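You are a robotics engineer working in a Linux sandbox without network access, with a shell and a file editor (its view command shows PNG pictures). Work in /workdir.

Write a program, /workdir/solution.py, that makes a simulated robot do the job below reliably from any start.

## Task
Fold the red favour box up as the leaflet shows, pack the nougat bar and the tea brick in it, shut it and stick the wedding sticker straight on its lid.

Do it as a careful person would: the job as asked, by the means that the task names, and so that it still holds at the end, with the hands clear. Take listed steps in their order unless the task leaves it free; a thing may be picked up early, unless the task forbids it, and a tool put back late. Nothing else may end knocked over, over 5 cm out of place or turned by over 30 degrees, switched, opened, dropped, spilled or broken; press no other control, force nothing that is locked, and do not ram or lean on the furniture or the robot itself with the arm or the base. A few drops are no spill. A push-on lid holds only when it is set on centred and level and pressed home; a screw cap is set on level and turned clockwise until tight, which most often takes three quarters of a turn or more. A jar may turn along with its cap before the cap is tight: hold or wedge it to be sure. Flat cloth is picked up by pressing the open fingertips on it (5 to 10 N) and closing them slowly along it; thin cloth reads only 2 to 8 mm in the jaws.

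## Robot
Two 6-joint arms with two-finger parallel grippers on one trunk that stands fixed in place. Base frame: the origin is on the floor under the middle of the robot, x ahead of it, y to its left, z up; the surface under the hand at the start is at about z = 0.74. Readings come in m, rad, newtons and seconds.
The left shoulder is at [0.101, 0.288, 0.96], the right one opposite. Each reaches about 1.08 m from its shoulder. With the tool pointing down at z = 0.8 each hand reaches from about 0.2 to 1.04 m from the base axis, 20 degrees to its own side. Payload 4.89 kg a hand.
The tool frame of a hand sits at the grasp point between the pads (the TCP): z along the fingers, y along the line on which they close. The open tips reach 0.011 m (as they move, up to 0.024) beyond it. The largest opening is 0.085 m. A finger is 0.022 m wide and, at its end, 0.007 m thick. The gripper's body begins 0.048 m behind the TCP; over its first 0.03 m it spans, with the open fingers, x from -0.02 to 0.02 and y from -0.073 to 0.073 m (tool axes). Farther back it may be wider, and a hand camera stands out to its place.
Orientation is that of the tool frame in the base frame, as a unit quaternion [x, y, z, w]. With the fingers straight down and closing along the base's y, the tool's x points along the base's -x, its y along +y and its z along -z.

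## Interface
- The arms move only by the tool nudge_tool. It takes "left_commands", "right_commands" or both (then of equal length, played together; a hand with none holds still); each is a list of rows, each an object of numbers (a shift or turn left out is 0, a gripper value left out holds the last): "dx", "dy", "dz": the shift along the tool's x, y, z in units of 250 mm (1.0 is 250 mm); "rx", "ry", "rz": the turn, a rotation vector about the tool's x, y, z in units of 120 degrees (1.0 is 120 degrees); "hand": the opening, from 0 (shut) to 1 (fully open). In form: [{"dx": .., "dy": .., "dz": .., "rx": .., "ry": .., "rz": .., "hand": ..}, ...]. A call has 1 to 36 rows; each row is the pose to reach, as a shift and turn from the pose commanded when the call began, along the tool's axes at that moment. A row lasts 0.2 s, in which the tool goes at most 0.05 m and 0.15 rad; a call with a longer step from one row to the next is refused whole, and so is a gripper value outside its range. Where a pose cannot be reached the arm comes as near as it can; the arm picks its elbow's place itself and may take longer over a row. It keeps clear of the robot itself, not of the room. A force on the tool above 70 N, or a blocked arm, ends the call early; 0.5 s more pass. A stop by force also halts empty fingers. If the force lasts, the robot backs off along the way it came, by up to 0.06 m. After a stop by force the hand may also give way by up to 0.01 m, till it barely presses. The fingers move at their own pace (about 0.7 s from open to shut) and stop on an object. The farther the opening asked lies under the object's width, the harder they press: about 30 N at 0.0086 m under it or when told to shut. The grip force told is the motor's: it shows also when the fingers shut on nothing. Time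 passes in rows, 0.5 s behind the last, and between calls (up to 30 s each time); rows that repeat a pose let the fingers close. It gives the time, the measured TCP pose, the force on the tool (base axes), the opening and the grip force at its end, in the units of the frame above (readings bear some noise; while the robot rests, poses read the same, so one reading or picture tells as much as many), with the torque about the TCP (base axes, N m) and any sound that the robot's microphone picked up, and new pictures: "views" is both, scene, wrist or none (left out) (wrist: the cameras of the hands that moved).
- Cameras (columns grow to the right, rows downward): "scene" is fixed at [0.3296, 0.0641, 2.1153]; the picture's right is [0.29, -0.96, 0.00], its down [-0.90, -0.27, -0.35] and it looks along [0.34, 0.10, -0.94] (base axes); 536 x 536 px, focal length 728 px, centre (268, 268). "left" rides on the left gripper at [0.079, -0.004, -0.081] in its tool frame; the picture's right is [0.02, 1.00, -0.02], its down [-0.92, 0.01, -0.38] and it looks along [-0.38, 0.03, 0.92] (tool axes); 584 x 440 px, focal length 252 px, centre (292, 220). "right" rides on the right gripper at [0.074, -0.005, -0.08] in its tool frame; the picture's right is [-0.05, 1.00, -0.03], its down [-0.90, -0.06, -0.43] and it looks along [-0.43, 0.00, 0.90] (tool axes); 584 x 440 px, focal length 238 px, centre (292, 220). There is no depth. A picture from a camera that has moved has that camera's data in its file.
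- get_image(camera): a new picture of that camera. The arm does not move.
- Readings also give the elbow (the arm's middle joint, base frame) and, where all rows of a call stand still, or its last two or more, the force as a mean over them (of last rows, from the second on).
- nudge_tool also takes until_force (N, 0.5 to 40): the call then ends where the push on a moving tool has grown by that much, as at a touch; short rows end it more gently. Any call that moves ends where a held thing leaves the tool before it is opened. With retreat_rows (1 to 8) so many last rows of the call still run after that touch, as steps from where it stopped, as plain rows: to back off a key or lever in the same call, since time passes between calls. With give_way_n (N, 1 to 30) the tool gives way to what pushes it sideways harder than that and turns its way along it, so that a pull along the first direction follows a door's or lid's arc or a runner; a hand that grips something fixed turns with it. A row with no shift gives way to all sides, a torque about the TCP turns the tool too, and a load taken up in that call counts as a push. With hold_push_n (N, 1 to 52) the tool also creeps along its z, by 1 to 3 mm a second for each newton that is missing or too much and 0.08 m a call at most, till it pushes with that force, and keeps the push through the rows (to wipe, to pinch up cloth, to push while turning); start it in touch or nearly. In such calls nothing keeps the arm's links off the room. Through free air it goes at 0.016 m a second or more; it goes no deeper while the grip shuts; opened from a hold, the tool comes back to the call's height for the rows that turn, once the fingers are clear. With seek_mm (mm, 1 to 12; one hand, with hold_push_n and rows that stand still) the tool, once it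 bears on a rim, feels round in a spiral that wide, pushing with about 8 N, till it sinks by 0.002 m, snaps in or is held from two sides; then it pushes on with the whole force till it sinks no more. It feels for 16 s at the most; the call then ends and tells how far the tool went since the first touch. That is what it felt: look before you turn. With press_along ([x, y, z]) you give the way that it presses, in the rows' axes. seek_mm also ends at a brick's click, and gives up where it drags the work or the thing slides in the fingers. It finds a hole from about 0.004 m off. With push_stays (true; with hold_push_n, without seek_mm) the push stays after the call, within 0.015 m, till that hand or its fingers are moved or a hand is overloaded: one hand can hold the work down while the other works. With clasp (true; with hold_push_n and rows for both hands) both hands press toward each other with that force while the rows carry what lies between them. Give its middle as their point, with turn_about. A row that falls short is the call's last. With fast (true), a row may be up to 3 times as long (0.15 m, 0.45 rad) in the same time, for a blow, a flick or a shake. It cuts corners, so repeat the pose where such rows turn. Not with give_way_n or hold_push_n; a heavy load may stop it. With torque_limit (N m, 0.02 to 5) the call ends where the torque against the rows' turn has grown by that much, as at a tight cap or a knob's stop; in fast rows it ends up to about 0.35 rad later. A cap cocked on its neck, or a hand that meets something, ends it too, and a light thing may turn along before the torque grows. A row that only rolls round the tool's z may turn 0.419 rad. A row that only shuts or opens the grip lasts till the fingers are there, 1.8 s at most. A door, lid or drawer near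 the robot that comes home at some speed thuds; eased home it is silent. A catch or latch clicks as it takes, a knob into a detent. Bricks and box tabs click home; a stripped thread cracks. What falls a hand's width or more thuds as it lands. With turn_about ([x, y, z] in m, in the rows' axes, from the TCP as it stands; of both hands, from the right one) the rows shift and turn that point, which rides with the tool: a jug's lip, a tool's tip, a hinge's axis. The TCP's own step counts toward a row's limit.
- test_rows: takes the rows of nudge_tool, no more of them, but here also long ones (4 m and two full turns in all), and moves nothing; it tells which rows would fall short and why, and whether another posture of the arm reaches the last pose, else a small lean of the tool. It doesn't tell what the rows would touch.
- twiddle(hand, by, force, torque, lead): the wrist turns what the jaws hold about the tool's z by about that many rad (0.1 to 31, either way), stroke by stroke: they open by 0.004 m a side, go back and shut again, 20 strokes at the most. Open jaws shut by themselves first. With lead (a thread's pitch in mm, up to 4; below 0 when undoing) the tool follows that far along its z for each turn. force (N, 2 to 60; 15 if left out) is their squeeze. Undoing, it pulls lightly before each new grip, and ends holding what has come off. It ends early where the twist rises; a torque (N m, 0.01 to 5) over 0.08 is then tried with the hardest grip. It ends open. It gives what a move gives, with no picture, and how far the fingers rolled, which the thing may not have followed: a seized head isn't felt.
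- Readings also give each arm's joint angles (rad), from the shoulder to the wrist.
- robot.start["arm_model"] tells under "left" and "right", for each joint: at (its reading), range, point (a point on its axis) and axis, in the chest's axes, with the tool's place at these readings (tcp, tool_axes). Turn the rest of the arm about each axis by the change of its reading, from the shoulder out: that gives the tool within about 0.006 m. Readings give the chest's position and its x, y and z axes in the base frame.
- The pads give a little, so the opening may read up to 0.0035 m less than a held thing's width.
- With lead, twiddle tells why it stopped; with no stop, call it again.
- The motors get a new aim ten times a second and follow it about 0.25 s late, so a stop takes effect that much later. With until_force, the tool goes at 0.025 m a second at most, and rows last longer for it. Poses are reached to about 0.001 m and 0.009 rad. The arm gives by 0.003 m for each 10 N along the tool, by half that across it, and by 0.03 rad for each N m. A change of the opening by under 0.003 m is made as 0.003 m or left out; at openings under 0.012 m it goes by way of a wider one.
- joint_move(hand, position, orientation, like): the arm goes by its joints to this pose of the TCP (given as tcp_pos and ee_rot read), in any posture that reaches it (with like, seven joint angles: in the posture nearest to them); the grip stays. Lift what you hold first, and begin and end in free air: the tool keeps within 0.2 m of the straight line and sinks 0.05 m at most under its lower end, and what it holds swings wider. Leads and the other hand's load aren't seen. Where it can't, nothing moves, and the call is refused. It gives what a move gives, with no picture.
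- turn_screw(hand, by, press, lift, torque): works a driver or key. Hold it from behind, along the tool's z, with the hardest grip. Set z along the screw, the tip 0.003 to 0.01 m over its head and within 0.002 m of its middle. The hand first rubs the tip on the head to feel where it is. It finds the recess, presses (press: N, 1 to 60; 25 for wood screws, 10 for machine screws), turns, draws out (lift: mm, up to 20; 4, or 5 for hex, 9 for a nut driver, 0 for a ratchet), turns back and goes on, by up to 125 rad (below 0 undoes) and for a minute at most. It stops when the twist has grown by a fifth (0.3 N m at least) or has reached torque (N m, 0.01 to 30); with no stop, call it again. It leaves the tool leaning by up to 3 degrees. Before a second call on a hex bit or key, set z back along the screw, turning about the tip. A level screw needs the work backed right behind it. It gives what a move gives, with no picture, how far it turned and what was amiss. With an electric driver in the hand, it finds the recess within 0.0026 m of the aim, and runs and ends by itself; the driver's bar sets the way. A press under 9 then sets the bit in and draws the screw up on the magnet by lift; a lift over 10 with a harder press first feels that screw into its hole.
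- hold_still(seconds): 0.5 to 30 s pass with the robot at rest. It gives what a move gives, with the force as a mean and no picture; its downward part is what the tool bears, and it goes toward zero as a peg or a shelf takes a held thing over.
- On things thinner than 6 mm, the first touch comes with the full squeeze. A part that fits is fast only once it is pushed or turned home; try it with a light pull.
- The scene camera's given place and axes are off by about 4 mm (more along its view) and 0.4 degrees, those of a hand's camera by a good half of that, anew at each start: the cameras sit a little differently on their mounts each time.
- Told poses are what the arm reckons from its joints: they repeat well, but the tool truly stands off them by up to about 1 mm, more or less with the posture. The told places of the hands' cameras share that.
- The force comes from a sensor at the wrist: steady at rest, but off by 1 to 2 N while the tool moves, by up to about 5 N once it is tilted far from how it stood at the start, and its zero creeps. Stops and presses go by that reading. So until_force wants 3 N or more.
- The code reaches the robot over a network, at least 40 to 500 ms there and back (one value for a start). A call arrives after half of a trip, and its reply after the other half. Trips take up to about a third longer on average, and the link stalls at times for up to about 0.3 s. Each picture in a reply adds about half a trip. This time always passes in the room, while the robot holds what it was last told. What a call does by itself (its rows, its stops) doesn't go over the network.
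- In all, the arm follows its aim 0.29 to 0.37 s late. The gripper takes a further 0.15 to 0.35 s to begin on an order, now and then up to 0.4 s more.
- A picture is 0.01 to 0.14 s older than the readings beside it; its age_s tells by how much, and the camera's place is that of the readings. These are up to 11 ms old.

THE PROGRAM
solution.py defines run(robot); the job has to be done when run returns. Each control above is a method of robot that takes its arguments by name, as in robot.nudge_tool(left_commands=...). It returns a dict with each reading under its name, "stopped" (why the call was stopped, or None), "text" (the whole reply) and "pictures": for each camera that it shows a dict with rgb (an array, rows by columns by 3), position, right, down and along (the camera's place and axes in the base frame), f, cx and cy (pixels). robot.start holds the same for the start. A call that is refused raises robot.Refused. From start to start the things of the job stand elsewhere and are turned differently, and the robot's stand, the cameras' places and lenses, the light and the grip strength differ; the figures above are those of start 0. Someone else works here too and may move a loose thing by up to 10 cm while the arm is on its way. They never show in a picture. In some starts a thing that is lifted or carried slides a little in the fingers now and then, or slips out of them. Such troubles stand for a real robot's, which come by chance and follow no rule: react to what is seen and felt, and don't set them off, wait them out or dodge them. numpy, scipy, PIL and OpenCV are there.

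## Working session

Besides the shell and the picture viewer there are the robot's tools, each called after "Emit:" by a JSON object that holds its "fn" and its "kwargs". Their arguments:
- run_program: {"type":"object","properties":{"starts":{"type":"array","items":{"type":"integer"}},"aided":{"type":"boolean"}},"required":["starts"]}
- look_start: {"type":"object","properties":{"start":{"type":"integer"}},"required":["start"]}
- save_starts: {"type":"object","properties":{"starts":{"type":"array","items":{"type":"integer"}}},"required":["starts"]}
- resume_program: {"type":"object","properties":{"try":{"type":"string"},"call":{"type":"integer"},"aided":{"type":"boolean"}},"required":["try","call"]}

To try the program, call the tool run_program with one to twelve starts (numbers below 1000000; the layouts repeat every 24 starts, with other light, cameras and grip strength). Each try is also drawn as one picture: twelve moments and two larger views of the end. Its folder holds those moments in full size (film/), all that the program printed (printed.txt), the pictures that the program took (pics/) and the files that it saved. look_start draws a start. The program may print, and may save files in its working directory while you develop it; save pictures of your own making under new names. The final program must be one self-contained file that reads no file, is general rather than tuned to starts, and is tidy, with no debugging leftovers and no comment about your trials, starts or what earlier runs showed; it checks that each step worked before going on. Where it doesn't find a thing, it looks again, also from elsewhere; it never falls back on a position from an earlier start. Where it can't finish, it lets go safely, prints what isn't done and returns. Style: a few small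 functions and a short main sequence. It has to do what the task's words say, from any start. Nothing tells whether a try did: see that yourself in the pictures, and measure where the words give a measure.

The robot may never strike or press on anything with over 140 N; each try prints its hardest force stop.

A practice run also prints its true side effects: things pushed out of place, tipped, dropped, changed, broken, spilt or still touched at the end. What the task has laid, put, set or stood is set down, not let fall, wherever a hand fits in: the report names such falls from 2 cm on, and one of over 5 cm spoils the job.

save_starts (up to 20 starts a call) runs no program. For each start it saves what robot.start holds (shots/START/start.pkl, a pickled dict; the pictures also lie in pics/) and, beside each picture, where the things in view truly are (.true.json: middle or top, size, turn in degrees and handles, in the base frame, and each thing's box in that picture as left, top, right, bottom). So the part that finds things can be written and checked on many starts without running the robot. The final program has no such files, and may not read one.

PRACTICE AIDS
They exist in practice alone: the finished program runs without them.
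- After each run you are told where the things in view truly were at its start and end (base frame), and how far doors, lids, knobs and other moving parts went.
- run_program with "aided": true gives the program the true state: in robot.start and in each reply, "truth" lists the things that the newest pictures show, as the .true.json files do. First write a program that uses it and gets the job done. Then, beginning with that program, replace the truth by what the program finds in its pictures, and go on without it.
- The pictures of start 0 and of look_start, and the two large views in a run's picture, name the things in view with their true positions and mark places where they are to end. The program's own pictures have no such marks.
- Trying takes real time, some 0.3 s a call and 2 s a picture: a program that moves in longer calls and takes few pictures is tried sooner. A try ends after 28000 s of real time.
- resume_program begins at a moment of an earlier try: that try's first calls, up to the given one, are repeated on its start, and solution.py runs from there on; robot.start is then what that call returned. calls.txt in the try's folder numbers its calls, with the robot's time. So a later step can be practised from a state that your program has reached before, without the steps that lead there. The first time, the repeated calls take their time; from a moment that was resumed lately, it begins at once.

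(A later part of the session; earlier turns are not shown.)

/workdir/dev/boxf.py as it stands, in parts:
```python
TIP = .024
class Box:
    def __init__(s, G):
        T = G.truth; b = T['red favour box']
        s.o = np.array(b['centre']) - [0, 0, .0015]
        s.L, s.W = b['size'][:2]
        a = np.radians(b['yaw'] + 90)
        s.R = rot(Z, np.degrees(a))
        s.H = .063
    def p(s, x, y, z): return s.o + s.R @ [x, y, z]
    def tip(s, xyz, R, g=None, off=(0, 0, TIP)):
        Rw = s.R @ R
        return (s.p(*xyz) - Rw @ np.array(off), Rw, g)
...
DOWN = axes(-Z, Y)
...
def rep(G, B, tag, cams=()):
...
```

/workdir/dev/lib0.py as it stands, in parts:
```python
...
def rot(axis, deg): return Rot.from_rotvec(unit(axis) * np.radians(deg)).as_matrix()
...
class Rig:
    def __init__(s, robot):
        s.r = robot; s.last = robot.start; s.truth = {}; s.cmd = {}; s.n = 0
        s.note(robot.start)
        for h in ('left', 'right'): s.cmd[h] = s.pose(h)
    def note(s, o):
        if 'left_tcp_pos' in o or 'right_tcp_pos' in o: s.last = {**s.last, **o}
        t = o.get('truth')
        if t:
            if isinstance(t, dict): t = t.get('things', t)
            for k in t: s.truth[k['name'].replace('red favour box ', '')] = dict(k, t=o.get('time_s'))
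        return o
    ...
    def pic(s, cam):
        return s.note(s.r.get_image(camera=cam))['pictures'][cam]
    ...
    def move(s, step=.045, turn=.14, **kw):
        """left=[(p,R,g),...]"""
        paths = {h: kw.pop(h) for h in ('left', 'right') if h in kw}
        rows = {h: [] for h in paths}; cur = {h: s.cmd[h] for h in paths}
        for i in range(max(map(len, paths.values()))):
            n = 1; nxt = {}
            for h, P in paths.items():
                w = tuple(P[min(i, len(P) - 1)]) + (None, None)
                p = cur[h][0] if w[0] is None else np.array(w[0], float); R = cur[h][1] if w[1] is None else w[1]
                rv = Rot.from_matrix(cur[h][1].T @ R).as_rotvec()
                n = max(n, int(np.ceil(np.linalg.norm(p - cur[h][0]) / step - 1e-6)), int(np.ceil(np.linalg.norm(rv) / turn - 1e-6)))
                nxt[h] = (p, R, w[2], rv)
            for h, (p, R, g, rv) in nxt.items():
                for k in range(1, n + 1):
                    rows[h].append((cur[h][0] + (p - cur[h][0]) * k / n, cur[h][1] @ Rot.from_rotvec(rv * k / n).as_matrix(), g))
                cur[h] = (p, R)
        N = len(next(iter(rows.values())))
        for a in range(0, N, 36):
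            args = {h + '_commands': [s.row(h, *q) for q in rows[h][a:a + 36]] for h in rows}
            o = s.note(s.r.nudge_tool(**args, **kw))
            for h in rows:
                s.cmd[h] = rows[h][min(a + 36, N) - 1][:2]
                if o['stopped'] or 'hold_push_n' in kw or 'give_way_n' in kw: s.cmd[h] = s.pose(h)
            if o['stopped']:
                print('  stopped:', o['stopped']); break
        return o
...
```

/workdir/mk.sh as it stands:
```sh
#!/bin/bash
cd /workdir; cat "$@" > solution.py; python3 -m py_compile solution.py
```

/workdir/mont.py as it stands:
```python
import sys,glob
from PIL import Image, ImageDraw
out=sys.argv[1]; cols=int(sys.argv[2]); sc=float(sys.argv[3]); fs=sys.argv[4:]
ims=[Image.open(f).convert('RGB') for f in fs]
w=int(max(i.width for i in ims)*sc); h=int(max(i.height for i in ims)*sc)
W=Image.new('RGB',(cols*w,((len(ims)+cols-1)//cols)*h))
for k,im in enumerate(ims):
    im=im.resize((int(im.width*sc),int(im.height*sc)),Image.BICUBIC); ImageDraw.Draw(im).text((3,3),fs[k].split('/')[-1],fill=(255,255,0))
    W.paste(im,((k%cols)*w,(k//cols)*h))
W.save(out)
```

```bash
cd /workdir; cut -c1-150 runs/005_start22/printed.txt | head -28; ls runs/005_start22/pics/*.png | xargs -n1 basename | tr '\n' ' '; python3 mont.py v/m.png 2 1 $(ls runs/005_start22/pics/*.png | sed -n '4,7p')
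```

```text
H 0.06334824385884741 0.185 0.114
above l:[29.6 59.7 29.9] f[ 0.5 -0.  -1.6] g0.0 r:[-141.4  -33.5   52.3] f[-0.3 -0.2  2.1] g0.0 
  stopped: stopped in row 12 (left hand): the force on the tool changed by as much as was asked; the commanded pose now lies on the row's line, as far
touch l:[29.5 59.8  5.1] f[ 0.7  0.4 -0.5] g0.0 r:[-141.3  -33.7   52.5] f[-0.3  0.   1.8] g0.0 
press l:[31.  56.7  3.3] f[-2.4  7.5 17.5] g0.0 r:[-141.7  -33.7   52.8] f[-0.5  0.1  2. ] g0.0 B=0.0 F=0.0 Lbe=0.0 Lfe=0.0 Li=-0.0 Lo=0.0 Lt=-0.0 Lw=
sp_force: 33.7
right_joint angles: [0.309, 0.536, 0.0, 1.88, 2.588, 1.265, 0.529]
right_elbow: [0.265, -0.3471, 1.325]
left joints allow a turn about the tool's z of: [2.967, -2.967]
chest position: [-0.0004, 0.0001, 0.96]
chest axes: [[1.0, 0.0, 0.0005], [0.0, 1.0, -0.0001], [-0.0005, 0.0001, 1.0]]
down l:[31.1 56.5  3.2] f[-2.6  7.3 19.2] g0.0 r:[-136.4  -33.4   -1.3] f[0.3 0.2 2.4] g0.0 
down l:[31.1 56.5  3.2] f[-2.8  7.1 19.5] g0.0 r:[-137.3  -33.5    2.6] f[-0.  -0.4  1.2] g0.0 
in -0.002 l:[31.1 56.4  3.2] f[-2.7  6.7 19.7] g0.0 r:[-133.9  -33.7    3.2] f[-0.6  0.1  1.7] g0.0 
in -0.001 l:[31.1 56.4  3.2] f[-2.6  6.8 19.5] g0.0 r:[-133.1  -33.6    2.4] f[-0.8 -0.1  1.8] g0.0 
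in 0 l:[31.1 56.4  3.2] f[-2.5  7.1 19.8] g0.0 r:[-132.2  -34.     2.9] f[-1.  -0.2  1.3] g0.0 
in 0.001 l:[31.2 56.3  3.2] f[-2.2  6.5 19.7] g0.0 r:[-130.5  -33.4    3.2] f[-2.1 -0.1  1.7] g0.0 
in 0.002 l:[31.4 56.2  3.5] f[-2.   6.2 19.6] g0.0 r:[-130.3  -33.7    2.9] f[-3.4 -0.3  1.5] g0.0 
arc 3 l:[31.6 56.2  3.5] f[-1.8  6.4 19.1] g0.0 r:[-129.9  -33.4    5.2] f[-2.5 -1.1  0.6] g0.0 B=0.0 F=1.4 Lbe=0.0 Lfe=0.0 Li=-0.0 Lo=0.0 Lt=-0.0 Lw=
arc 6 l:[31.6 56.1  3.5] f[-1.4  5.9 19.4] g0.0 r:[-129.4  -33.6    8.1] f[-2.8 -0.7  0.4] g0.0 B=0.0 F=4.0 Lbe=0.0 Lfe=0.0 Li=-0.0 Lo=0.0 Lt=-0.0 Lw=
arc 10 l:[31.7 56.1  3.5] f[-1.2  5.7 19.7] g0.0 r:[-128.4  -33.7   12.3] f[-0.8 -0.3  1.7] g0.0 B=0.0 F=0.8 Lbe=0.0 Lfe=0.0 Li=-0.0 Lo=0.0 Lt=-0.0 Lw
arc 20 l:[31.7 56.   3.5] f[-1.3  5.7 19.4] g0.0 r:[-125.8  -33.7   21.8] f[-0.2  0.1  1.8] g0.0 B=0.0 F=0.8 Lbe=0.0 Lfe=0.0 Li=-0.0 Lo=0.0 Lt=-0.0 Lw
arc 30 l:[31.7 56.   3.5] f[-1.2  5.8 19.4] g0.0 r:[-121.5  -34.    30.4] f[-0.8 -0.3  1.5] g0.0 B=0.0 F=0.8 Lbe=0.0 Lfe=0.0 Li=-0.0 Lo=0.0 Lt=-0.0 Lw
x -0.04 l:[31.8 55.9  3.5] f[-1.3  5.5 19.4] g0.0 r:[-108.2  -33.9   42.8] f[-1.   0.   1.7] g0.0 B=0.0 F=0.8 Lbe=0.0 Lfe=0.0 Li=-0.0 Lo=0.0 Lt=-0.0 L
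x -0.02 l:[31.7 55.9  3.5] f[-1.   5.4 19.1] g0.0 r:[-88.3 -33.5  42.7] f[-1.2  0.6  1.7] g0.0 B=0.0 F=0.8 Lbe=0.0 Lfe=0.0 Li=-0.0 Lo=0.0 Lt=-0.0 Lw=0
x -0.002 l:[31.7 55.9  3.5] f[-1.3  5.5 19.5] g0.0 r:[-70.3 -34.   42.5] f[-1.2  0.3  1.2] g0.0 B=0.0 F=0.8 Lbe=0.0 Lfe=0.0 Li=-0.0 Lo=0.0 Lt=-0.0 Lw=
back l:[31.7 55.8  3.5] f[-1.2  5.3 19.7] g0.0 r:[-151.3  -33.4   47.2] f[-0.2  0.5  1.7] g0.0 B=0.0 F=0.8 Lbe=0.0 Lfe=0.0 Li=-0.0 Lo=0.0 Lt=-0.0 Lw=0
later l:[31.7 55.8  3.5] f[-1.2  5.3 19.7] g0.0 r:[-151.3  -33.4   47.2] f[-0.2  0.5  1.7] g0.0 B=0.0 F=0.8 Lbe=0.0 Lfe=0.0 Li=-0.0 Lo=0.0 Lt=-0.0 Lw=
000_left.png 000_right.png 000_scene.png 005_scene.png 006_right.png 017_right.png 020_right.png 022_right.png 024_right.png 027_right.png 029_right.png 031_right.png 034_right.png 036_right.png 039_right.png 041_right.png 044_right.png 046_right.png 049_right.png 051_right.png 054_right.png 
```

View /workdir/v/m.png

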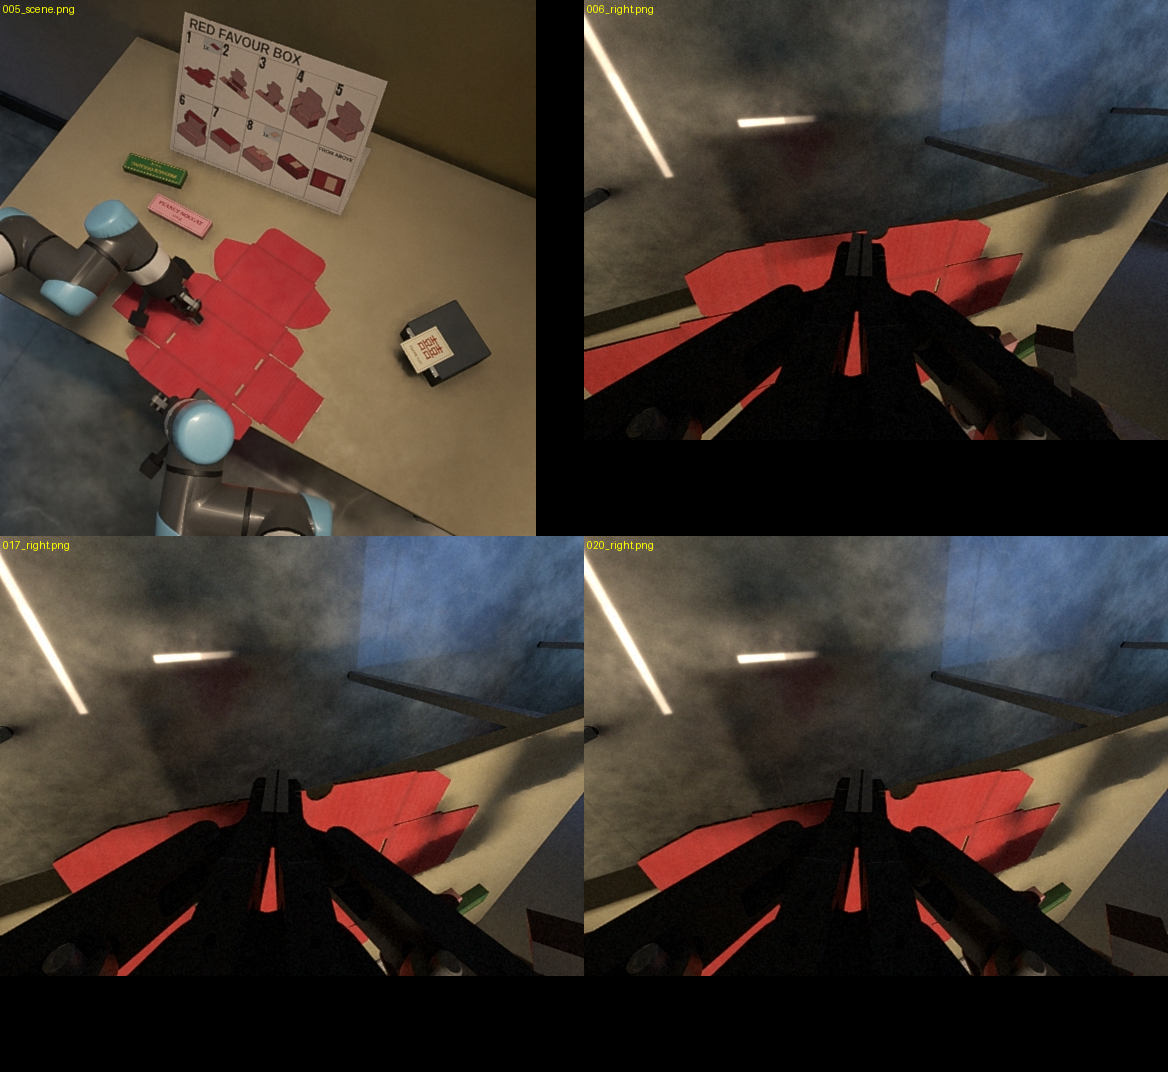

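```bash
cd /workdir; cat >> dev/lib0.py <<'E'
def print(*a):
    with open('log.txt', 'a') as f: f.write(' '.join(map(str, a)) + '\n')
E
sed -i "s/print('  stopped:', o\['stopped'\])/print('  stopped:', o['stopped'][:70] if 'as much as was asked' in o['stopped'] else o['stopped'])/" dev/lib0.py
cat >> dev/boxf.py <<'E'
def press(G, B, h, x, y, R, f=20):
    G.move(**{h: [B.tip((x, y, .012), R)]})
    G.move(**{h: [B.tip((x, y, -.01), R)]}, until_force=4, step=.003)
    return G.move(**{h: [(None,)] * 5}, hold_push_n=f, push_stays=True, press_along=(G.cmd[h][1].T @ -Z).tolist())
E
cat > dev/e2.py <<'E'
def run(robot):
    G = Rig(robot); B = Box(G)
    RL = rot(X, -30) @ DOWN; RR = rot(X, 20) @ DOWN
    H = .063
    xe = -B.W / 2 - H
    off = (-.011, 0, TIP)
    G.move(left=[B.tip((.03, .06, .03), RL, 0)], right=[B.tip((xe - .01, -.04, .05), RR, 0, off)])
    press(G, B, 'left', .03, .06, RL, 30); rep(G, B, 'press')
    G.move(right=[B.tip((xe - .005, -.04, -.008), RR, 0, off)] * 3); rep(G, B, 'down')
    for d in (0, .002, .004):
        G.move(right=[B.tip((xe + d, -.04, -.008), RR, 0, off)] * 3); rep(G, B, f'in {d}')
    r = H - .004
    for a in (6, 12, 20, 30, 40):
        G.move(right=[B.tip((-B.W / 2 - r * np.cos(np.radians(a)), -.04, r * np.sin(np.radians(a)) - .008), RR, 0, off)] * 3, step=.003); rep(G, B, f'arc {a}', ['right'])
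    for x in (-.02, -.002, .01, .02, .03, .04):
        G.move(right=[B.tip((-B.W / 2 + x, -.04, .035), RR, 0, off)] * 3, step=.01); rep(G, B, f'x {x}', ['right'])
        G.move(right=[B.tip((xe - .02, -.04, .035), RR, 0, off)] * 3); rep(G, B, f'back', ['right'])
    robot.hold_still(seconds=20); rep(G, B, f'later', ['right', 'scene', 'left'])
E
./mk.sh dev/lib0.py dev/boxf.py dev/e2.py
```

```text
(no output)
```

Emit:
{"fn": "run_program", "kwargs": {"starts": [22], "aided": true}}

```text
start 22: the program ran to its end; ended at 78 s after 46 calls; force stops 0; side effects: fav box is still touched; picture: runs/006_start22/film.png
truly, at the start (base frame, m): red favour box middle [0.73, -0.022, 0.748], turned -101.0 degrees; nougat bar middle [0.962, 0.176, 0.756], turned -95.0 degrees; red favour box inside top [0.734, -0.023, 0.749], turned -101.0 degrees; tea brick middle [1.04, 0.282, 0.756], turned 95.0 degrees; wedding sticker middle [0.884, -0.39, 0.821], turned -129.0 degrees; red favour box right inner wall middle [0.691, -0.213, 0.748], turned to 0.0 degrees (shut 90.0, open 0.0); red favour box right wall top middle [0.698, -0.179, 0.748], turned to 0.0 degrees (shut 90.0, open 0.0); label feeder middle [0.919, -0.419, 0.784], turned -129.0 degrees; red favour box right outer wall middle [0.705, -0.144, 0.748], turned to -0.0 degrees (shut 90.0, open 0.0); red favour box right back ear middle [0.793, -0.151, 0.748], turned to 0.0 degrees (shut 90.0, open 0.0); red favour box right front ear middle [0.621, -0.116, 0.748], turned to -0.0 degrees (shut 90.0, open 0.0); red favour box left inner wall middle [0.769, 0.169, 0.748], turned to 0.0 degrees (shut 90.0, open 0.0); red favour box left front ear middle [0.667, 0.107, 0.748], turned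 to -0.0 degrees (shut 90.0, open 0.0); red favour box left wall top middle [0.762, 0.135, 0.748], turned to 0.0 degrees (shut 90.0, open 0.0); red favour box right lid wing middle [0.883, -0.16, 0.748], turned to 0.0 degrees (shut 90.0, open 0.0); red favour box left outer wall middle [0.755, 0.1, 0.748], turned to -0.0 degrees (shut 90.0, open 0.0)
truly, at the end (base frame, m): red favour box middle [0.742, -0.025, 0.748], turned -96.0 degrees; nougat bar middle [0.962, 0.176, 0.756], turned -95.0 degrees; red favour box inside top [0.746, -0.025, 0.749], turned -96.0 degrees; tea brick middle [1.04, 0.282, 0.756], turned 95.0 degrees; wedding sticker middle [0.884, -0.39, 0.821], turned -129.0 degrees; red favour box left outer wall middle [0.755, 0.099, 0.748], turned to 0.0 degrees (shut 90.0, open 0.0); red favour box left back ear middle [0.841, 0.08, 0.748], turned to 0.0 degrees (shut 90.0, open 0.0); red favour box left wall top middle [0.759, 0.134, 0.748], turned to -0.0 degrees (shut 90.0, open 0.0); red favour box back wall middle [0.831, -0.034, 0.748], turned to 0.0 degrees (shut 90.0, open 0.0); red favour box front wall middle [0.656, -0.016, 0.761], turned to 24.8 degrees (shut 90.0, open 0.0); red favour box left front ear middle [0.669, 0.098, 0.761], turned to 0.0 degrees (shut 90.0, open 0.0); red favour box right front ear middle [0.646, -0.13, 0.761], turned to 0.0 degrees (shut 90.0, open 0.0); red favour box left inner wall middle [0.762, 0.169, 0.748], turned to -0.0 degrees (shut 90.0, open 0.0); red favour box left lid wing middle [0.929, 0.061, 0.748], turned to 0.0 degrees (shut 90.0, open 0.0); red favour box lid middle [0.918, -0.043, 0.748], turned to -0.0 degrees (shut 90.0, open 0.0); red favour box right back ear middle [0.817,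 -0.148, 0.748], turned to 0.1 degrees (shut 90.0, open 0.0)
truly, parts that move: red favour box right inner wall turns from 90 (shut) to 0 (open) degrees: 0 at the start, 0 to 0 on the way, 0 at the end; red favour box right wall top turns from 90 (shut) to 0 (open) degrees: 0 at the start, 0 to 0 on the way, 0 at the end; red favour box right outer wall turns from 90 (shut) to 0 (open) degrees: -0 at the start, -0 to -0 on the way, 0 at the end; red favour box right back ear turns from 90 (shut) to 0 (open) degrees: 0 at the start, 0 to 0.1 on the way, 0.1 at the end; red favour box right front ear turns from 90 (shut) to 0 (open) degrees: -0 at the start, -0 to -0 on the way, 0 at the end; red favour box left inner wall turns from 90 (shut) to 0 (open) degrees: 0 at the start, 0 to 0 on the way, -0 at the end; red favour box left front ear turns from 90 (shut) to 0 (open) degrees: -0 at the start, -0 to -0 on the way, 0 at the end; red favour box left wall top turns from 90 (shut) to 0 (open) degrees: 0 at the start, 0 to 0 on the way, -0 at the end
```

```bash
cd /workdir; cat > last.sh <<'E'
#!/bin/bash
ls -d /workdir/runs/*/ | sort -V | tail -1
E
chmod +x last.sh; d=$(./last.sh); ls $d; sed -E 's/ [A-Za-z]+=-?0\.0//g' $d/log.txt
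```

```text
calls.txt
film
film.png
log.txt
pics
printed.txt
solution.py
  stopped: stopped in row 5 (left hand): the force on the tool changed by as much
press l:[30.1 59.9  3.2] f[-9.9  0.3 31. ] g0.0 r:[-142.1  -40.4   50.4] f[-0.9 -0.3  2.2] g0.0 
down l:[30.1 59.9  3.2] f[-10.2   0.4  31.2] g0.0 r:[-136.4  -40.2   -8. ] f[-0.7  0.8  2.7] g0.0 
in 0 l:[30.4 60.   3.2] f[-8.6 -0.  30.5] g0.0 r:[-131.9  -40.2   -8.1] f[-2.9  0.3  2.3] g0.0 
in 0.002 l:[30.9 60.2  3.3] f[-6.3 -0.1 30. ] g0.0 r:[-130.3  -40.4   -8.6] f[-5.6 -1.2  3.9] g0.0 
in 0.004 l:[31.4 60.3  3.3] f[-4.8  0.2 29.7] g0.0 r:[-129.7  -40.6   -8.5] f[-6.2 -1.3  2.8] g0.0 
arc 6 l:[31.9 60.3  3.4] f[-4.1 -0.1 29.2] g0.0 r:[-129.1  -41.    -3.1] f[-5.6 -1.6  0.7] g0.0 F=4.3 box=([3.0, 1.0, 1.0], -11.0, 0)
arc 12 l:[32.  60.3  3.4] f[-4.  -0.1 29.7] g0.0 r:[-128.3  -40.4    2.5] f[-6.1 -1.8 -0.3] g0.0 F=9.1 box=([3.0, -0.0, 1.0], -11.0, 0)
arc 20 l:[32.4 60.3  3.4] f[-2.6 -0.4 28.9] g0.0 r:[-125.8  -40.7   10.1] f[-6.5 -2.9 -1.1] g0.0 F=15.3 box=([4.0, -0.0, 1.0], -10.0, 0)
arc 30 l:[32.4 60.4  3.2] f[-1.9 -0.4 29.2] g0.0 r:[-121.6  -40.7   20. ] f[-7.3 -2.8  0. ] g0.0 F=24.4 box=([4.0, -0.0, 1.0], -10.0, 0)
arc 40 l:[32.7 60.4  3.2] f[-0.1 -0.4 28.2] g0.0 r:[-116.5  -41.4   28.6] f[-9.1 -3.9  2.5] g0.0 F=32.9 box=([5.0, -0.0, 1.0], -10.0, 0)
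x -0.02 l:[35.1 61.7  3.3] f[ 5.9  2.6 28.6] g0.0 r:[-90.6 -39.5  35.4] f[-7.   0.3  4.4] g0.0 F=54.2 box=([12.0, -1.0, 1.0], -6.0, 0)
back l:[35.1 61.7  3.3] f[ 3.8  2.9 31.7] g0.0 r:[-151.   -39.8   34.6] f[-0.2  0.6  2.1] g0.0 F=24.8 Rbe=0.1 box=([12.0, -1.0, 1.0], -6.0, 0)
x -0.002 l:[35.1 61.7  3.2] f[ 3.7  2.9 31.6] g0.0 r:[-70.  -39.7  34.5] f[-0.8 -0.4  1.4] g0.0 F=24.8 box=([12.0, -1.0, 1.0], -6.0, 0)
back l:[35.1 61.7  3.3] f[ 4.1  2.6 29.6] g0.0 r:[-151.   -39.9   34.8] f[-0.   0.2  2.5] g0.0 F=24.8 Rbe=0.1 box=([12.0, -1.0, 1.0], -6.0, 0)
x 0.01 l:[35.1 61.6  3.3] f[ 4.5  2.6 30.1] g0.0 r:[-58.3 -40.3  34.7] f[-0.9  0.1  1.2] g0.0 F=24.8 box=([12.0, -1.0, 1.0], -6.0, 0)
back l:[35.1 61.6  3.3] f[ 4.6  2.4 29.9] g0.0 r:[-150.8  -39.8   34.8] f[-0.1  0.1  1.2] g0.0 F=24.8 Rbe=0.1 box=([12.0, -1.0, 1.0], -6.0, 0)
x 0.02 l:[35.  61.6  3.3] f[ 4.3  2.8 30.2] g0.0 r:[-48.  -40.7  35.2] f[-0.7  1.1  1.2] g0.0 F=24.8 box=([12.0, -1.0, 1.0], -6.0, 0)
back l:[35.  61.6  3.3] f[ 4.1  2.9 29.7] g0.0 r:[-151.1  -39.7   35.1] f[-0.4 -0.6  2.4] g0.0 F=24.8 Rbe=0.1 box=([12.0, -1.0, 1.0], -6.0, 0)
x 0.03 l:[35.  61.6  3.3] f[ 4.   2.4 29.8] g0.0 r:[-38.4 -40.3  35. ] f[-0.5  0.4  1.7] g0.0 F=24.8 box=([12.0, -1.0, 1.0], -6.0, 0)
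back l:[34.8 61.6  3.3] f[ 4.7  2.5 30. ] g0.0 r:[-151.2  -40.3   34.8] f[-0.1  0.6  1.9] g0.0 F=24.8 Rbe=0.1 box=([12.0, -1.0, 1.0], -6.0, 0)
x 0.04 l:[34.8 61.6  3.3] f[ 3.6  2.5 29.8] g0.0 r:[-28.  -40.2  34.9] f[-1.1  0.4  1.1] g0.0 F=24.8 box=([12.0, -1.0, 1.0], -6.0, 0)
back l:[34.9 61.5  3.3] f[ 3.6  2.4 29.9] g0.0 r:[-151.3  -40.3   34.7] f[-0.1 -0.5  2.5] g0.0 F=24.8 Rbe=0.1 box=([12.0, -1.0, 1.0], -6.0, 0)
later l:[34.9 61.5  3.3] f[ 3.6  2.4 29.9] g0.0 r:[-151.3  -40.3   34.7] f[-0.1 -0.5  2.5] g0.0 F=24.8 Rbe=0.1 box=([12.0, -1.0, 1.0], -6.0, 0)
```

```bash
cd /workdir; cat >> dev/boxf.py <<'E'
def press(G, B, h, x, y, R, f=20, off=(0, 0, TIP)):
    G.move(**{h: [B.tip((x, y, .014), R, None, off)]})
    G.move(**{h: [B.tip((x, y, -.01), R, None, off)]}, until_force=4, step=.003)
    return G.move(**{h: [(None,)] * 5}, hold_push_n=f, push_stays=True, press_along=(G.cmd[h][1].T @ -Z).tolist())
E
cat > dev/e2.py <<'E'
def run(robot):
    G = Rig(robot); B = Box(G)
    RL = rot(X, -25) @ rot(Z, -90) @ DOWN; RR = rot(X, 15) @ DOWN
    H = .063
    xe = -B.W / 2 - H
    off = (-.011, 0, TIP); oo = (0, 0, .011)
    y = -.025
    G.move(left=[B.tip((0, .08, .04), RL, .085)], right=[B.tip((xe - .01, y, .05), RR, 0, off)])
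    press(G, B, 'left', 0, .08, RL, 40, oo); rep(G, B, 'press')
    G.move(right=[B.tip((xe - .005, y, -.008), RR, 0, off)] * 3); rep(G, B, 'down')
    for d in (.002,):
        G.move(right=[B.tip((xe + d, y, -.008), RR, 0, off)] * 3); rep(G, B, f'in {d}')
    r = H - .002
    for a in (6, 12, 20, 30, 40, 50, 60):
        G.move(right=[B.tip((-B.W / 2 - r * np.cos(np.radians(a)), y, r * np.sin(np.radians(a)) - .008), RR, 0, off)] * 3, step=.003); rep(G, B, f'arc {a}', ['right'] if a>30 else [])
    for x in (-.02, -.002):
        G.move(right=[B.tip((-B.W / 2 + x, y, .035), RR, 0, off)] * 3, step=.01); rep(G, B, f'x {x}', ['right'])
    G.move(right=[B.tip((xe - .02, y, .025), RR, 0, off)] * 3); rep(G, B, f'back', ['right'])
    G.move(left=[B.tip((0, .08, .03), RL), B.tip((0, .155, .03), RL)])
    press(G, B, 'left', 0, .155, RL, 45, oo); rep(G, B, 'press')
    y = .02
    for a in (90, 105, 120, 135, 150, 165):
        arc = [B.tip((-B.W / 2 - (.05 * np.cos(t) + .003 * np.sin(t)), y, .05 * np.sin(t) - .003 * np.cos(t) + .0015), RR, 0, off) for t in np.radians(np.arange(90, a + 1, 5))]
        G.move(right=[B.tip((xe - .01, y, .03), RR, 0, off), B.tip((xe + .03, y, .04), RR, 0, off)] + arc + arc[-1:] * 2, step=.01); rep(G, B, f'a {a}', ['left'])
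        G.move(right=arc[::-1] + [B.tip((xe - .02, y, .04), RR, 0, off)] * 3); rep(G, B, f'back', ['left'])
    robot.hold_still(seconds=20); rep(G, B, f'later', ['right', 'scene', 'left'])
E
./mk.sh dev/lib0.py dev/boxf.py dev/e2.py; cat > lg.sh <<'E'
#!/bin/bash
d=${1:-$(/workdir/last.sh)}; echo $d; sed -E 's/ [A-Za-z]+=-?0\.[0-9]\b//g' $d/log.txt
E
chmod +x lg.sh
```

```text
(no output)
```

Emit:
{"fn": "run_program", "kwargs": {"starts": [22], "aided": true}}

```text
start 22: the program ran to its end; ended at 110 s after 54 calls; force stops 0; side effects: fav box left side is still touched; fav box left roll is still touched; fav box left inner is still touched; picture: runs/007_start22/film.png
truly, at the start (base frame, m): red favour box middle [0.73, -0.022, 0.748], turned -101.0 degrees; nougat bar middle [0.962, 0.176, 0.756], turned -95.0 degrees; red favour box inside top [0.734, -0.023, 0.749], turned -101.0 degrees; tea brick middle [1.04, 0.282, 0.756], turned 95.0 degrees; wedding sticker middle [0.884, -0.39, 0.821], turned -129.0 degrees; red favour box right inner wall middle [0.691, -0.213, 0.748], turned to 0.0 degrees (shut 90.0, open 0.0); red favour box right wall top middle [0.698, -0.179, 0.748], turned to 0.0 degrees (shut 90.0, open 0.0); label feeder middle [0.919, -0.419, 0.784], turned -129.0 degrees; red favour box right outer wall middle [0.705, -0.144, 0.748], turned to -0.0 degrees (shut 90.0, open 0.0); red favour box right back ear middle [0.793, -0.151, 0.748], turned to 0.0 degrees (shut 90.0, open 0.0); red favour box right front ear middle [0.621, -0.116, 0.748], turned to -0.0 degrees (shut 90.0, open 0.0); red favour box left inner wall middle [0.769, 0.169, 0.748], turned to 0.0 degrees (shut 90.0, open 0.0);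 red favour box left front ear middle [0.667, 0.107, 0.748], turned to -0.0 degrees (shut 90.0, open 0.0); red favour box left wall top middle [0.762, 0.135, 0.748], turned to 0.0 degrees (shut 90.0, open 0.0); red favour box right lid wing middle [0.883, -0.16, 0.748], turned to 0.0 degrees (shut 90.0, open 0.0); red favour box left outer wall middle [0.755, 0.1, 0.748], turned to -0.0 degrees (shut 90.0, open 0.0)
truly, at the end (base frame, m): red favour box middle [0.746, -0.018, 0.748], turned -96.0 degrees; nougat bar middle [0.962, 0.176, 0.756], turned -95.0 degrees; red favour box inside top [0.75, -0.019, 0.75], turned -96.0 degrees; tea brick middle [1.04, 0.282, 0.756], turned 95.0 degrees; wedding sticker middle [0.884, -0.39, 0.821], turned -129.0 degrees; red favour box left wall top middle [0.762, 0.141, 0.748], turned to -0.1 degrees (shut 90.0, open 0.0); red favour box left outer wall middle [0.759, 0.106, 0.748], turned to -0.0 degrees (shut 90.0, open 0.0); red favour box left inner wall middle [0.766, 0.175, 0.748], turned to 0.3 degrees (shut 90.0, open 0.0); red favour box left front ear middle [0.693, 0.102, 0.778], turned to -4.8 degrees (shut 90.0, open 0.0); red favour box left back ear middle [0.845, 0.086, 0.749], turned to 1.3 degrees (shut 90.0, open 0.0); red favour box front wall middle [0.684, -0.012, 0.779], turned to 80.4 degrees (shut 90.0, open 0.0); red favour box right front ear middle [0.67, -0.125, 0.778], turned to -4.8 degrees (shut 90.0, open 0.0); red favour box back wall middle [0.835, -0.027, 0.748], turned to -0.0 degrees (shut 90.0, open 0.0); red favour box left lid wing middle [0.933, 0.068, 0.749], turned to 1.3 degrees (shut 90.0, open 0.0); red favour box right outer wall middle [0.734, -0.142, 0.748], turned to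 0.0 degrees (shut 90.0, open 0.0); red favour box lid middle [0.922, -0.036, 0.748], turned to 0.1 degrees (shut 90.0, open 0.0)
truly, parts that move: red favour box right inner wall turns from 90 (shut) to 0 (open) degrees: 0 at the start, 0 to 0 on the way, 0 at the end; red favour box right wall top turns from 90 (shut) to 0 (open) degrees: 0 at the start, 0 to 0 on the way, -0 at the end; red favour box right outer wall turns from 90 (shut) to 0 (open) degrees: -0 at the start, -0 to -0 on the way, 0 at the end; red favour box right back ear turns from 90 (shut) to 0 (open) degrees: 0 at the start, 0 to 0 on the way, 0 at the end; red favour box right front ear turns from 90 (shut) to 0 (open) degrees: -0 at the start, -13.1 to -0 on the way, -4.8 at the end; red favour box left inner wall turns from 90 (shut) to 0 (open) degrees: 0 at the start, 0 to 0.3 on the way, 0.3 at the end; red favour box left front ear turns from 90 (shut) to 0 (open) degrees: -0 at the start, -14.3 to 2.2 on the way, -4.8 at the end; red favour box left wall top turns from 90 (shut) to 0 (open) degrees: 0 at the start, -0.1 to 0 on the way, -0.1 at the end
```

```bash
cd /workdir; ./lg.sh; d=$(./last.sh); python3 mont.py v/m.png 3 0.8 $(ls $d/pics/*.png | tail -9)
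```

```text
/workdir/runs/007_start22/
  stopped: stopped in row 5 (left hand): the force on the tool changed by as much
press l:[ 0.3 74.5 -5.3] f[-11.6  -1.   40.2] g86.0 r:[-142.1  -25.4   50.5] f[-0.6  0.3  1.5] g0.0 
down l:[ 0.5 74.5 -5.3] f[-11.   -1.1  40.2] g86.0 r:[-136.8  -25.7   -7.6] f[-0.7  0.3  1.1] g0.0 
in 0.002 l:[ 1.4 74.5 -5.3] f[-9.  -0.8 39.3] g86.0 r:[-130.8  -25.8   -8.4] f[-6.   0.4  2.2] g0.0 
arc 6 l:[ 1.8 74.6 -5.3] f[-7.4 -0.7 38.9] g86.0 r:[-130.   -26.    -3.1] f[-4.8 -1.9  0.3] g0.0 
arc 12 l:[ 2.1 75.  -5.3] f[-6.1 -0.8 39.2] g86.0 r:[-129.1  -25.5    3.1] f[-3.5 -0.3 -0.6] g0.0 
arc 20 l:[ 2.6 75.2 -5.2] f[-4.7 -0.7 38.9] g86.0 r:[-127.7  -25.5   10.7] f[-6.1  0.2 -1. ] g0.0 
arc 30 l:[ 3.3 75.1 -4.9] f[-2.5 -0.6 38.6] g86.0 r:[-124.3  -25.3   20. ] f[-9.8 -0.2  0.2] g0.0 
arc 40 l:[ 3.7 75.2 -5. ] f[-1.5 -0.8 37.7] g86.0 r:[-116.9  -26.    29.8] f[-7.  -2.   0.2] g0.0 F=33.9 Lbe=1.4 Lfe=1.4 Lo=1.1 Lw=1.4 box=([5.0, 1.0, 2.0], -10.0, 1)
arc 50 l:[ 3.8 75.2 -5. ] f[-1.  -0.3 38. ] g86.0 r:[-108.8  -25.9   37.7] f[-6.2 -2.6  2.2] g0.0 F=45.2 Lbe=1.4 Lfe=1.4 Lw=1.4 box=([5.0, 1.0, 1.0], -10.0, 0)
arc 60 l:[ 3.7 75.3 -5. ] f[-1.1 -0.3 37.7] g86.0 r:[-100.5  -25.6   44.9] f[-7.2 -1.7  3.8] g0.0 F=55.2 Lbe=1.4 Lfe=1.4 Lw=1.4 box=([5.0, 1.0, 1.0], -10.0, 0)
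x -0.02 l:[ 3.8 75.3 -5. ] f[-1.3 -1.8 40.1] g86.0 r:[-89.6 -25.2  35.4] f[-5. -1.  3.] g0.0 F=66.7 Lbe=1.4 Lw=1.4 box=([5.0, 1.0, 1.0], -10.0, 0)
x -0.002 l:[ 3.7 75.5 -7. ] f[ 4.2  0.4 38.4] g87.1 r:[-72.8 -26.9  35.2] f[-10.7  -5.    3.3] g0.0 F=71.9 Lbe=1.3 Lfe=-14.3 Lw=1.4 box=([13.0, 6.0, 1.0], -6.0, 0)
back l:[ 2.5 75.2 -7. ] f[-3.4 -0.3 39.3] g87.5 r:[-151.1  -24.8   24.6] f[0.2 0.  1.3] g0.0 F=36.1 Lbe=1.3 Lfe=-1.0 Lw=1.4 box=([12.0, 5.0, 1.0], -6.0, 0)
  stopped: stopped in row 3 (left hand): the held thing left the tool; the commanded pose is now the measured one
  stopped: stopped in row 4 (left hand): the force on the tool changed by as much
press l:[  1.2 149.3  -5.9] f[-9.4 -4.2 43.2] g86.0 r:[-151.1  -24.8   24.7] f[-0.4  0.2  2.1] g0.0 
a 90 l:[  2.5 150.3  -5.8] f[-5.4 -1.9 44.6] g86.0 r:[-72.   21.2  51.4] f[-3.2  1.7  0.8] g0.0 F=75.8 Lbe=1.3 Lfe=-1.0 Lw=1.4 box=([15.0, 7.0, 1.0], -6.0, 0)
back l:[  2.5 150.3  -5.8] f[-5.2 -1.3 44.1] g86.0 r:[-151.1   20.4   39.7] f[-0.8 -0.2  1.7] g0.0 F=39.2 Lbe=1.3 Lfe=-1.0 Lw=1.4 box=([15.0, 7.0, 1.0], -6.0, 0)
a 105 l:[  2.5 150.3  -5.8] f[-5.4 -1.6 44.4] g86.0 r:[-59.1  20.5  50.5] f[-4.2  1.   1.8] g0.0 F=87.4 Lbe=1.3 Lfe=-1.0 Lw=1.4 box=([15.0, 7.0, 1.0], -6.0, 0)
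back l:[  2.5 150.3  -5.8] f[-4.9 -1.7 44.6] g86.0 r:[-151.1   20.2   39.7] f[-0.2  0.7  1.1] g0.0 F=45.3 Lbe=1.3 Lfe=-1.0 Lw=1.3 box=([15.0, 7.0, 1.0], -6.0, 0)
a 120 l:[  2.5 150.3  -5.8] f[-4.6 -1.5 44.2] g86.0 r:[-46.2  20.3  46.9] f[-3.8  0.6  3.7] g0.0 F=102.3 Lbe=1.3 Lfe=-1.0 Lw=1.3 box=([15.0, 7.0, 1.0], -6.0, 0)
back l:[  2.5 150.4  -5.8] f[-5.1 -1.4 44.3] g86.0 r:[-151.1   20.1   39.5] f[-0.2  0.2  0.9] g0.0 F=53.1 Lbe=1.3 Lfe=-1.0 Lw=1.3 box=([15.0, 7.0, 1.0], -6.0, 0)
a 135 l:[  2.5 150.4  -5.8] f[-3.9 -1.8 43.9] g86.0 r:[-34.5  20.6  40.3] f[-2.7 -0.   5.1] g0.0 F=119.0 Lbe=1.3 Lfe=-1.0 Lw=1.3 box=([15.0, 7.0, 1.0], -6.0, 0)
back l:[  2.6 150.4  -5.8] f[-4.4 -1.3 44.4] g86.0 r:[-151.    19.9   39.2] f[-0.1  0.6  0.5] g0.0 F=62.4 Lbe=1.3 Lfe=-1.0 Lw=1.3 box=([15.0, 7.0, 1.0], -6.0, 0)
a 150 l:[  2.6 150.4  -5.8] f[-4.4 -1.5 44. ] g86.0 r:[-26.3  20.5  31.9] f[-1.9  0.   6.3] g0.0 F=135.0 Lbe=1.3 Lfe=-1.0 Lw=1.3 box=([15.0, 7.0, 1.0], -6.0, 0)
back l:[  2.6 150.4  -5.9] f[-4.3 -1.5 43.8] g86.0 r:[-150.7   20.5   39.7] f[-0.8  0.5  1.7] g0.0 F=72.4 Lbe=1.3 Lfe=-1.1 Lw=1.3 Rfe=-1.0 box=([15.0, 7.0, 1.0], -6.0, 0)
a 165 l:[  2.6 150.4  -5.8] f[-3.1 -1.  43. ] g86.0 r:[-22.7  20.9  26.3] f[-10.5  -0.9  21.1] g0.0 F=143.8 Lbe=1.3 Lfe=-13.3 Lw=1.3 Rfe=-13.1 box=([15.0, 7.0, 1.0], -6.0, 0)
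back l:[  2.7 150.4  -5.9] f[-3.2 -1.3 44. ] g86.0 r:[-151.3   20.5   39.7] f[0.1 0.1 1. ] g0.0 F=80.4 Lbe=1.3 Lfe=-4.8 Lw=1.3 Rfe=-4.8 box=([15.0, 7.0, 1.0], -6.0, 0)
later l:[  2.7 150.4  -5.9] f[-3.2 -1.3 44. ] g86.0 r:[-151.3   20.5   39.7] f[0.1 0.1 1. ] g0.0 F=80.4 Lbe=1.3 Lfe=-4.8 Lw=1.3 Rfe=-4.8 box=([15.0, 7.0, 1.0], -6.0, 0)
```

View /workdir/v/m.png

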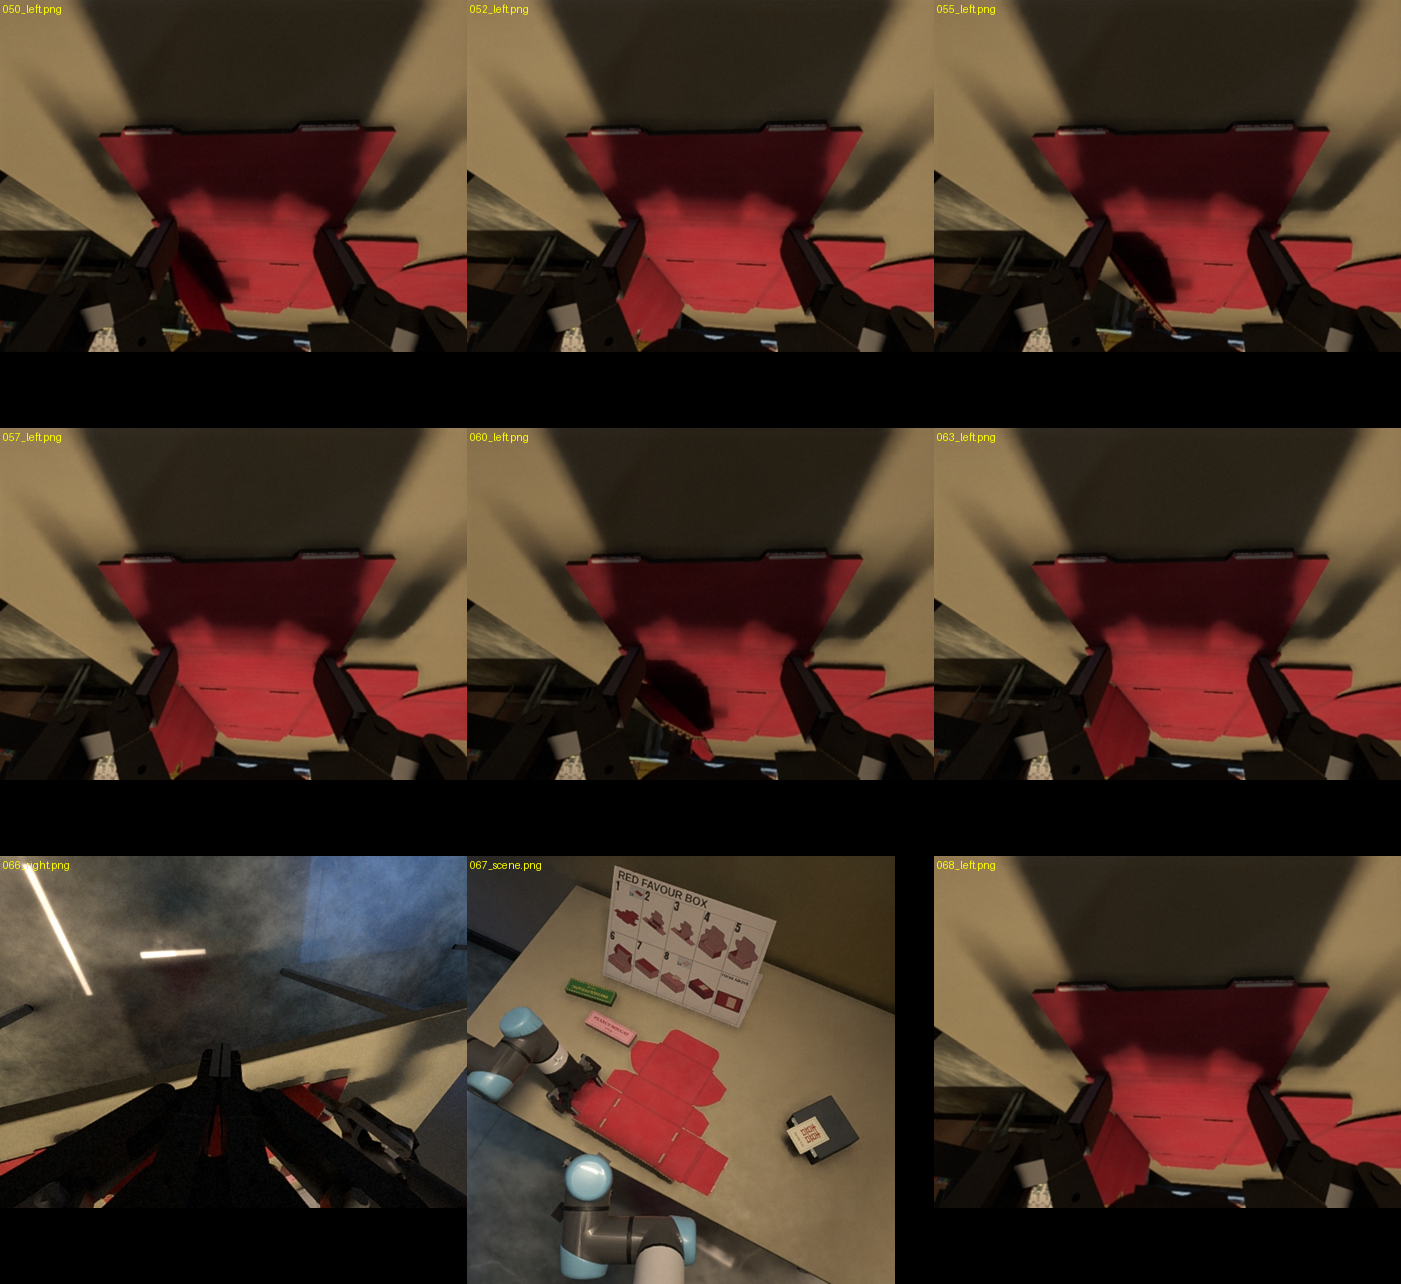

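```bash
cd /workdir; python3 - <<'E'
s=open('dev/boxf.py').read()
s=s.replace("""        s.R = rot(Z, np.degrees(a))
""","""        if 'left outer wall' in T and 'right outer wall' in T and T['left outer wall']['t'] == T['right outer wall']['t'] == b['t']:
            d = np.array(T['left outer wall']['pivot']) - T['right outer wall']['pivot']; a = np.arctan2(-d[0], d[1])
        s.R = rot(Z, np.degrees(a))
""")
open('dev/boxf.py','w').write(s)
s=open('dev/lib0.py').read()
s=s.replace("        t = o.get('truth')\n","        t = o.get('truth'); s.n += 1\n").replace("t=o.get('time_s')","t=s.n")
open('dev/lib0.py','w').write(s)
E
cat > dev/e3.py <<'E'
def run(robot):
    G = Rig(robot); G.note(robot.hold_still(seconds=.5)); G.pic('scene'); B = Box(G)
    RR = rot(X, 15) @ DOWN
    H = .063
    xe = -B.W / 2 - H
    off = (-.011, 0, TIP); y = .02
    for a, w in ((110, 0), (110, 30), (110, 30), (130, 0), (130, 0), (130, 30), (150, 0), (160, 0), (170, 0)):
        arc = [B.tip((-B.W / 2 - (.05 * np.cos(t) + .002 * np.sin(t)), y, .05 * np.sin(t) - .002 * np.cos(t) + .0015), RR, 0, off) for t in np.radians(np.arange(70, a + 1, 5))]
        G.move(right=[B.tip((xe + .01, y, .04), RR, 0, off)] + arc + arc[-1:] * 2, step=.01); rep(G, B, f'a {a}', ['left'])
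        if w: G.note(robot.hold_still(seconds=w)); rep(G, B, f'waited', ['left'])
        G.move(right=arc[::-1] + [B.tip((xe + .01, y, .04), RR, 0, off)] * 3); rep(G, B, f'back', ['left'])
E
sed -i "s/        for h in ('left', 'right'): s.cmd\[h\] = s.pose(h)/        if 'left_tcp_pos' not in s.last: s.note(robot.hold_still(seconds=.5))\n&/" dev/lib0.py
./mk.sh dev/lib0.py dev/boxf.py dev/e3.py; sed -n '28,40p' runs/007_start22/calls.txt
```

```text
28 40.5 s get_image
29 42.4 s nudge_tool
30 42.6 s get_image
31 46.6 s nudge_tool
32 46.8 s get_image
33 49.2 s nudge_tool
34 49.4 s get_image
35 54.1 s nudge_tool
36 54.2 s get_image
37 57.3 s nudge_tool
38 57.5 s get_image
39 62.7 s nudge_tool
40 62.9 s get_image
```

Emit:
{"fn": "resume_program", "kwargs": {"try": "007_start22", "call": 38, "aided": true}}

```text
start 22: the program ran to its end; ended at 237 s after 44 calls; force stops 0; side effects: fav box left side is still touched; fav box left roll is still touched; fav box left inner is still touched; picture: runs/008_start22/film.png
truly, at the start (base frame, m): red favour box middle [0.73, -0.022, 0.748], turned -101.0 degrees; nougat bar middle [0.962, 0.176, 0.756], turned -95.0 degrees; red favour box inside top [0.734, -0.023, 0.749], turned -101.0 degrees; tea brick middle [1.04, 0.282, 0.756], turned 95.0 degrees; wedding sticker middle [0.884, -0.39, 0.821], turned -129.0 degrees; red favour box right inner wall middle [0.691, -0.213, 0.748], turned to 0.0 degrees (shut 90.0, open 0.0); red favour box right wall top middle [0.698, -0.179, 0.748], turned to 0.0 degrees (shut 90.0, open 0.0); label feeder middle [0.919, -0.419, 0.784], turned -129.0 degrees; red favour box right outer wall middle [0.705, -0.144, 0.748], turned to -0.0 degrees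 (shut 90.0, open 0.0); red favour box right back ear middle [0.793, -0.151, 0.748], turned to 0.0 degrees (shut 90.0, open 0.0); red favour box right front ear middle [0.621, -0.116, 0.748], turned to -0.0 degrees (shut 90.0, open 0.0); red favour box left inner wall middle [0.769, 0.169, 0.748], turned to 0.0 degrees (shut 90.0, open 0.0); red favour box left front ear middle [0.667, 0.107, 0.748], turned to -0.0 degrees (shut 90.0, open 0.0); red favour box left wall top middle [0.762, 0.135, 0.748], turned to 0.0 degrees (shut 90.0, open 0.0); red favour box right lid wing middle [0.883, -0.16, 0.748], turned to 0.0 degrees (shut 90.0, open 0.0); red favour box left outer wall middle [0.755, 0.1, 0.748], turned to -0.0 degrees (shut 90.0, open 0.0)
truly, at the end (base frame, m): red favour box middle [0.75, -0.018, 0.748], turned -95.0 degrees; nougat bar middle [0.962, 0.176, 0.756], turned -95.0 degrees; red favour box inside top [0.755, -0.018, 0.75], turned -95.0 degrees; tea brick middle [1.04, 0.282, 0.756], turned 95.0 degrees; wedding sticker middle [0.884, -0.39, 0.821], turned -129.0 degrees; red favour box left wall top middle [0.764, 0.141, 0.748], turned to -0.1 degrees (shut 90.0, open 0.0); red favour box left outer wall middle [0.761, 0.106, 0.748], turned to -0.0 degrees (shut 90.0, open 0.0); red favour box left inner wall middle [0.766, 0.176, 0.748], turned to 0.3 degrees (shut 90.0, open 0.0); red favour box front wall middle [0.692, -0.013, 0.78], turned to 87.8 degrees (shut 90.0, open 0.0); red favour box left front ear middle [0.694, 0.1, 0.778], turned to -16.3 degrees (shut 90.0, open 0.0); red favour box left back ear middle [0.847, 0.088, 0.749], turned to 1.2 degrees (shut 90.0, open 0.0); red favour box right front ear middle [0.676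, -0.125, 0.778], turned to -16.3 degrees (shut 90.0, open 0.0); red favour box back wall middle [0.839, -0.026, 0.748], turned to -0.0 degrees (shut 90.0, open 0.0); red favour box left lid wing middle [0.936, 0.072, 0.749], turned to 1.3 degrees (shut 90.0, open 0.0); red favour box right outer wall middle [0.74, -0.142, 0.748], turned to 0.1 degrees (shut 90.0, open 0.0); red favour box right wall top middle [0.737, -0.177, 0.748], turned to 0.0 degrees (shut 90.0, open 0.0)
truly, parts that move: red favour box right inner wall turns from 90 (shut) to 0 (open) degrees: 0 at the start, 0 to 0 on the way, 0 at the end; red favour box right wall top turns from 90 (shut) to 0 (open) degrees: 0 at the start, 0 to 0 on the way, 0 at the end; red favour box right outer wall turns from 90 (shut) to 0 (open) degrees: -0 at the start, -0 to 0.1 on the way, 0.1 at the end; red favour box right back ear turns from 90 (shut) to 0 (open) degrees: 0 at the start, 0 to 0 on the way, 0 at the end; red favour box right front ear turns from 90 (shut) to 0 (open) degrees: -0 at the start, -29.3 to -0 on the way, -16.3 at the end; red favour box left inner wall turns from 90 (shut) to 0 (open) degrees: 0 at the start, 0 to 0.3 on the way, 0.3 at the end; red favour box left front ear turns from 90 (shut) to 0 (open) degrees: -0 at the start, -29.3 to 2.2 on the way, -16.3 at the end; red favour box left wall top turns from 90 (shut) to 0 (open) degrees: 0 at the start, -0.1 to 0 on the way, -0.1 at the end
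```

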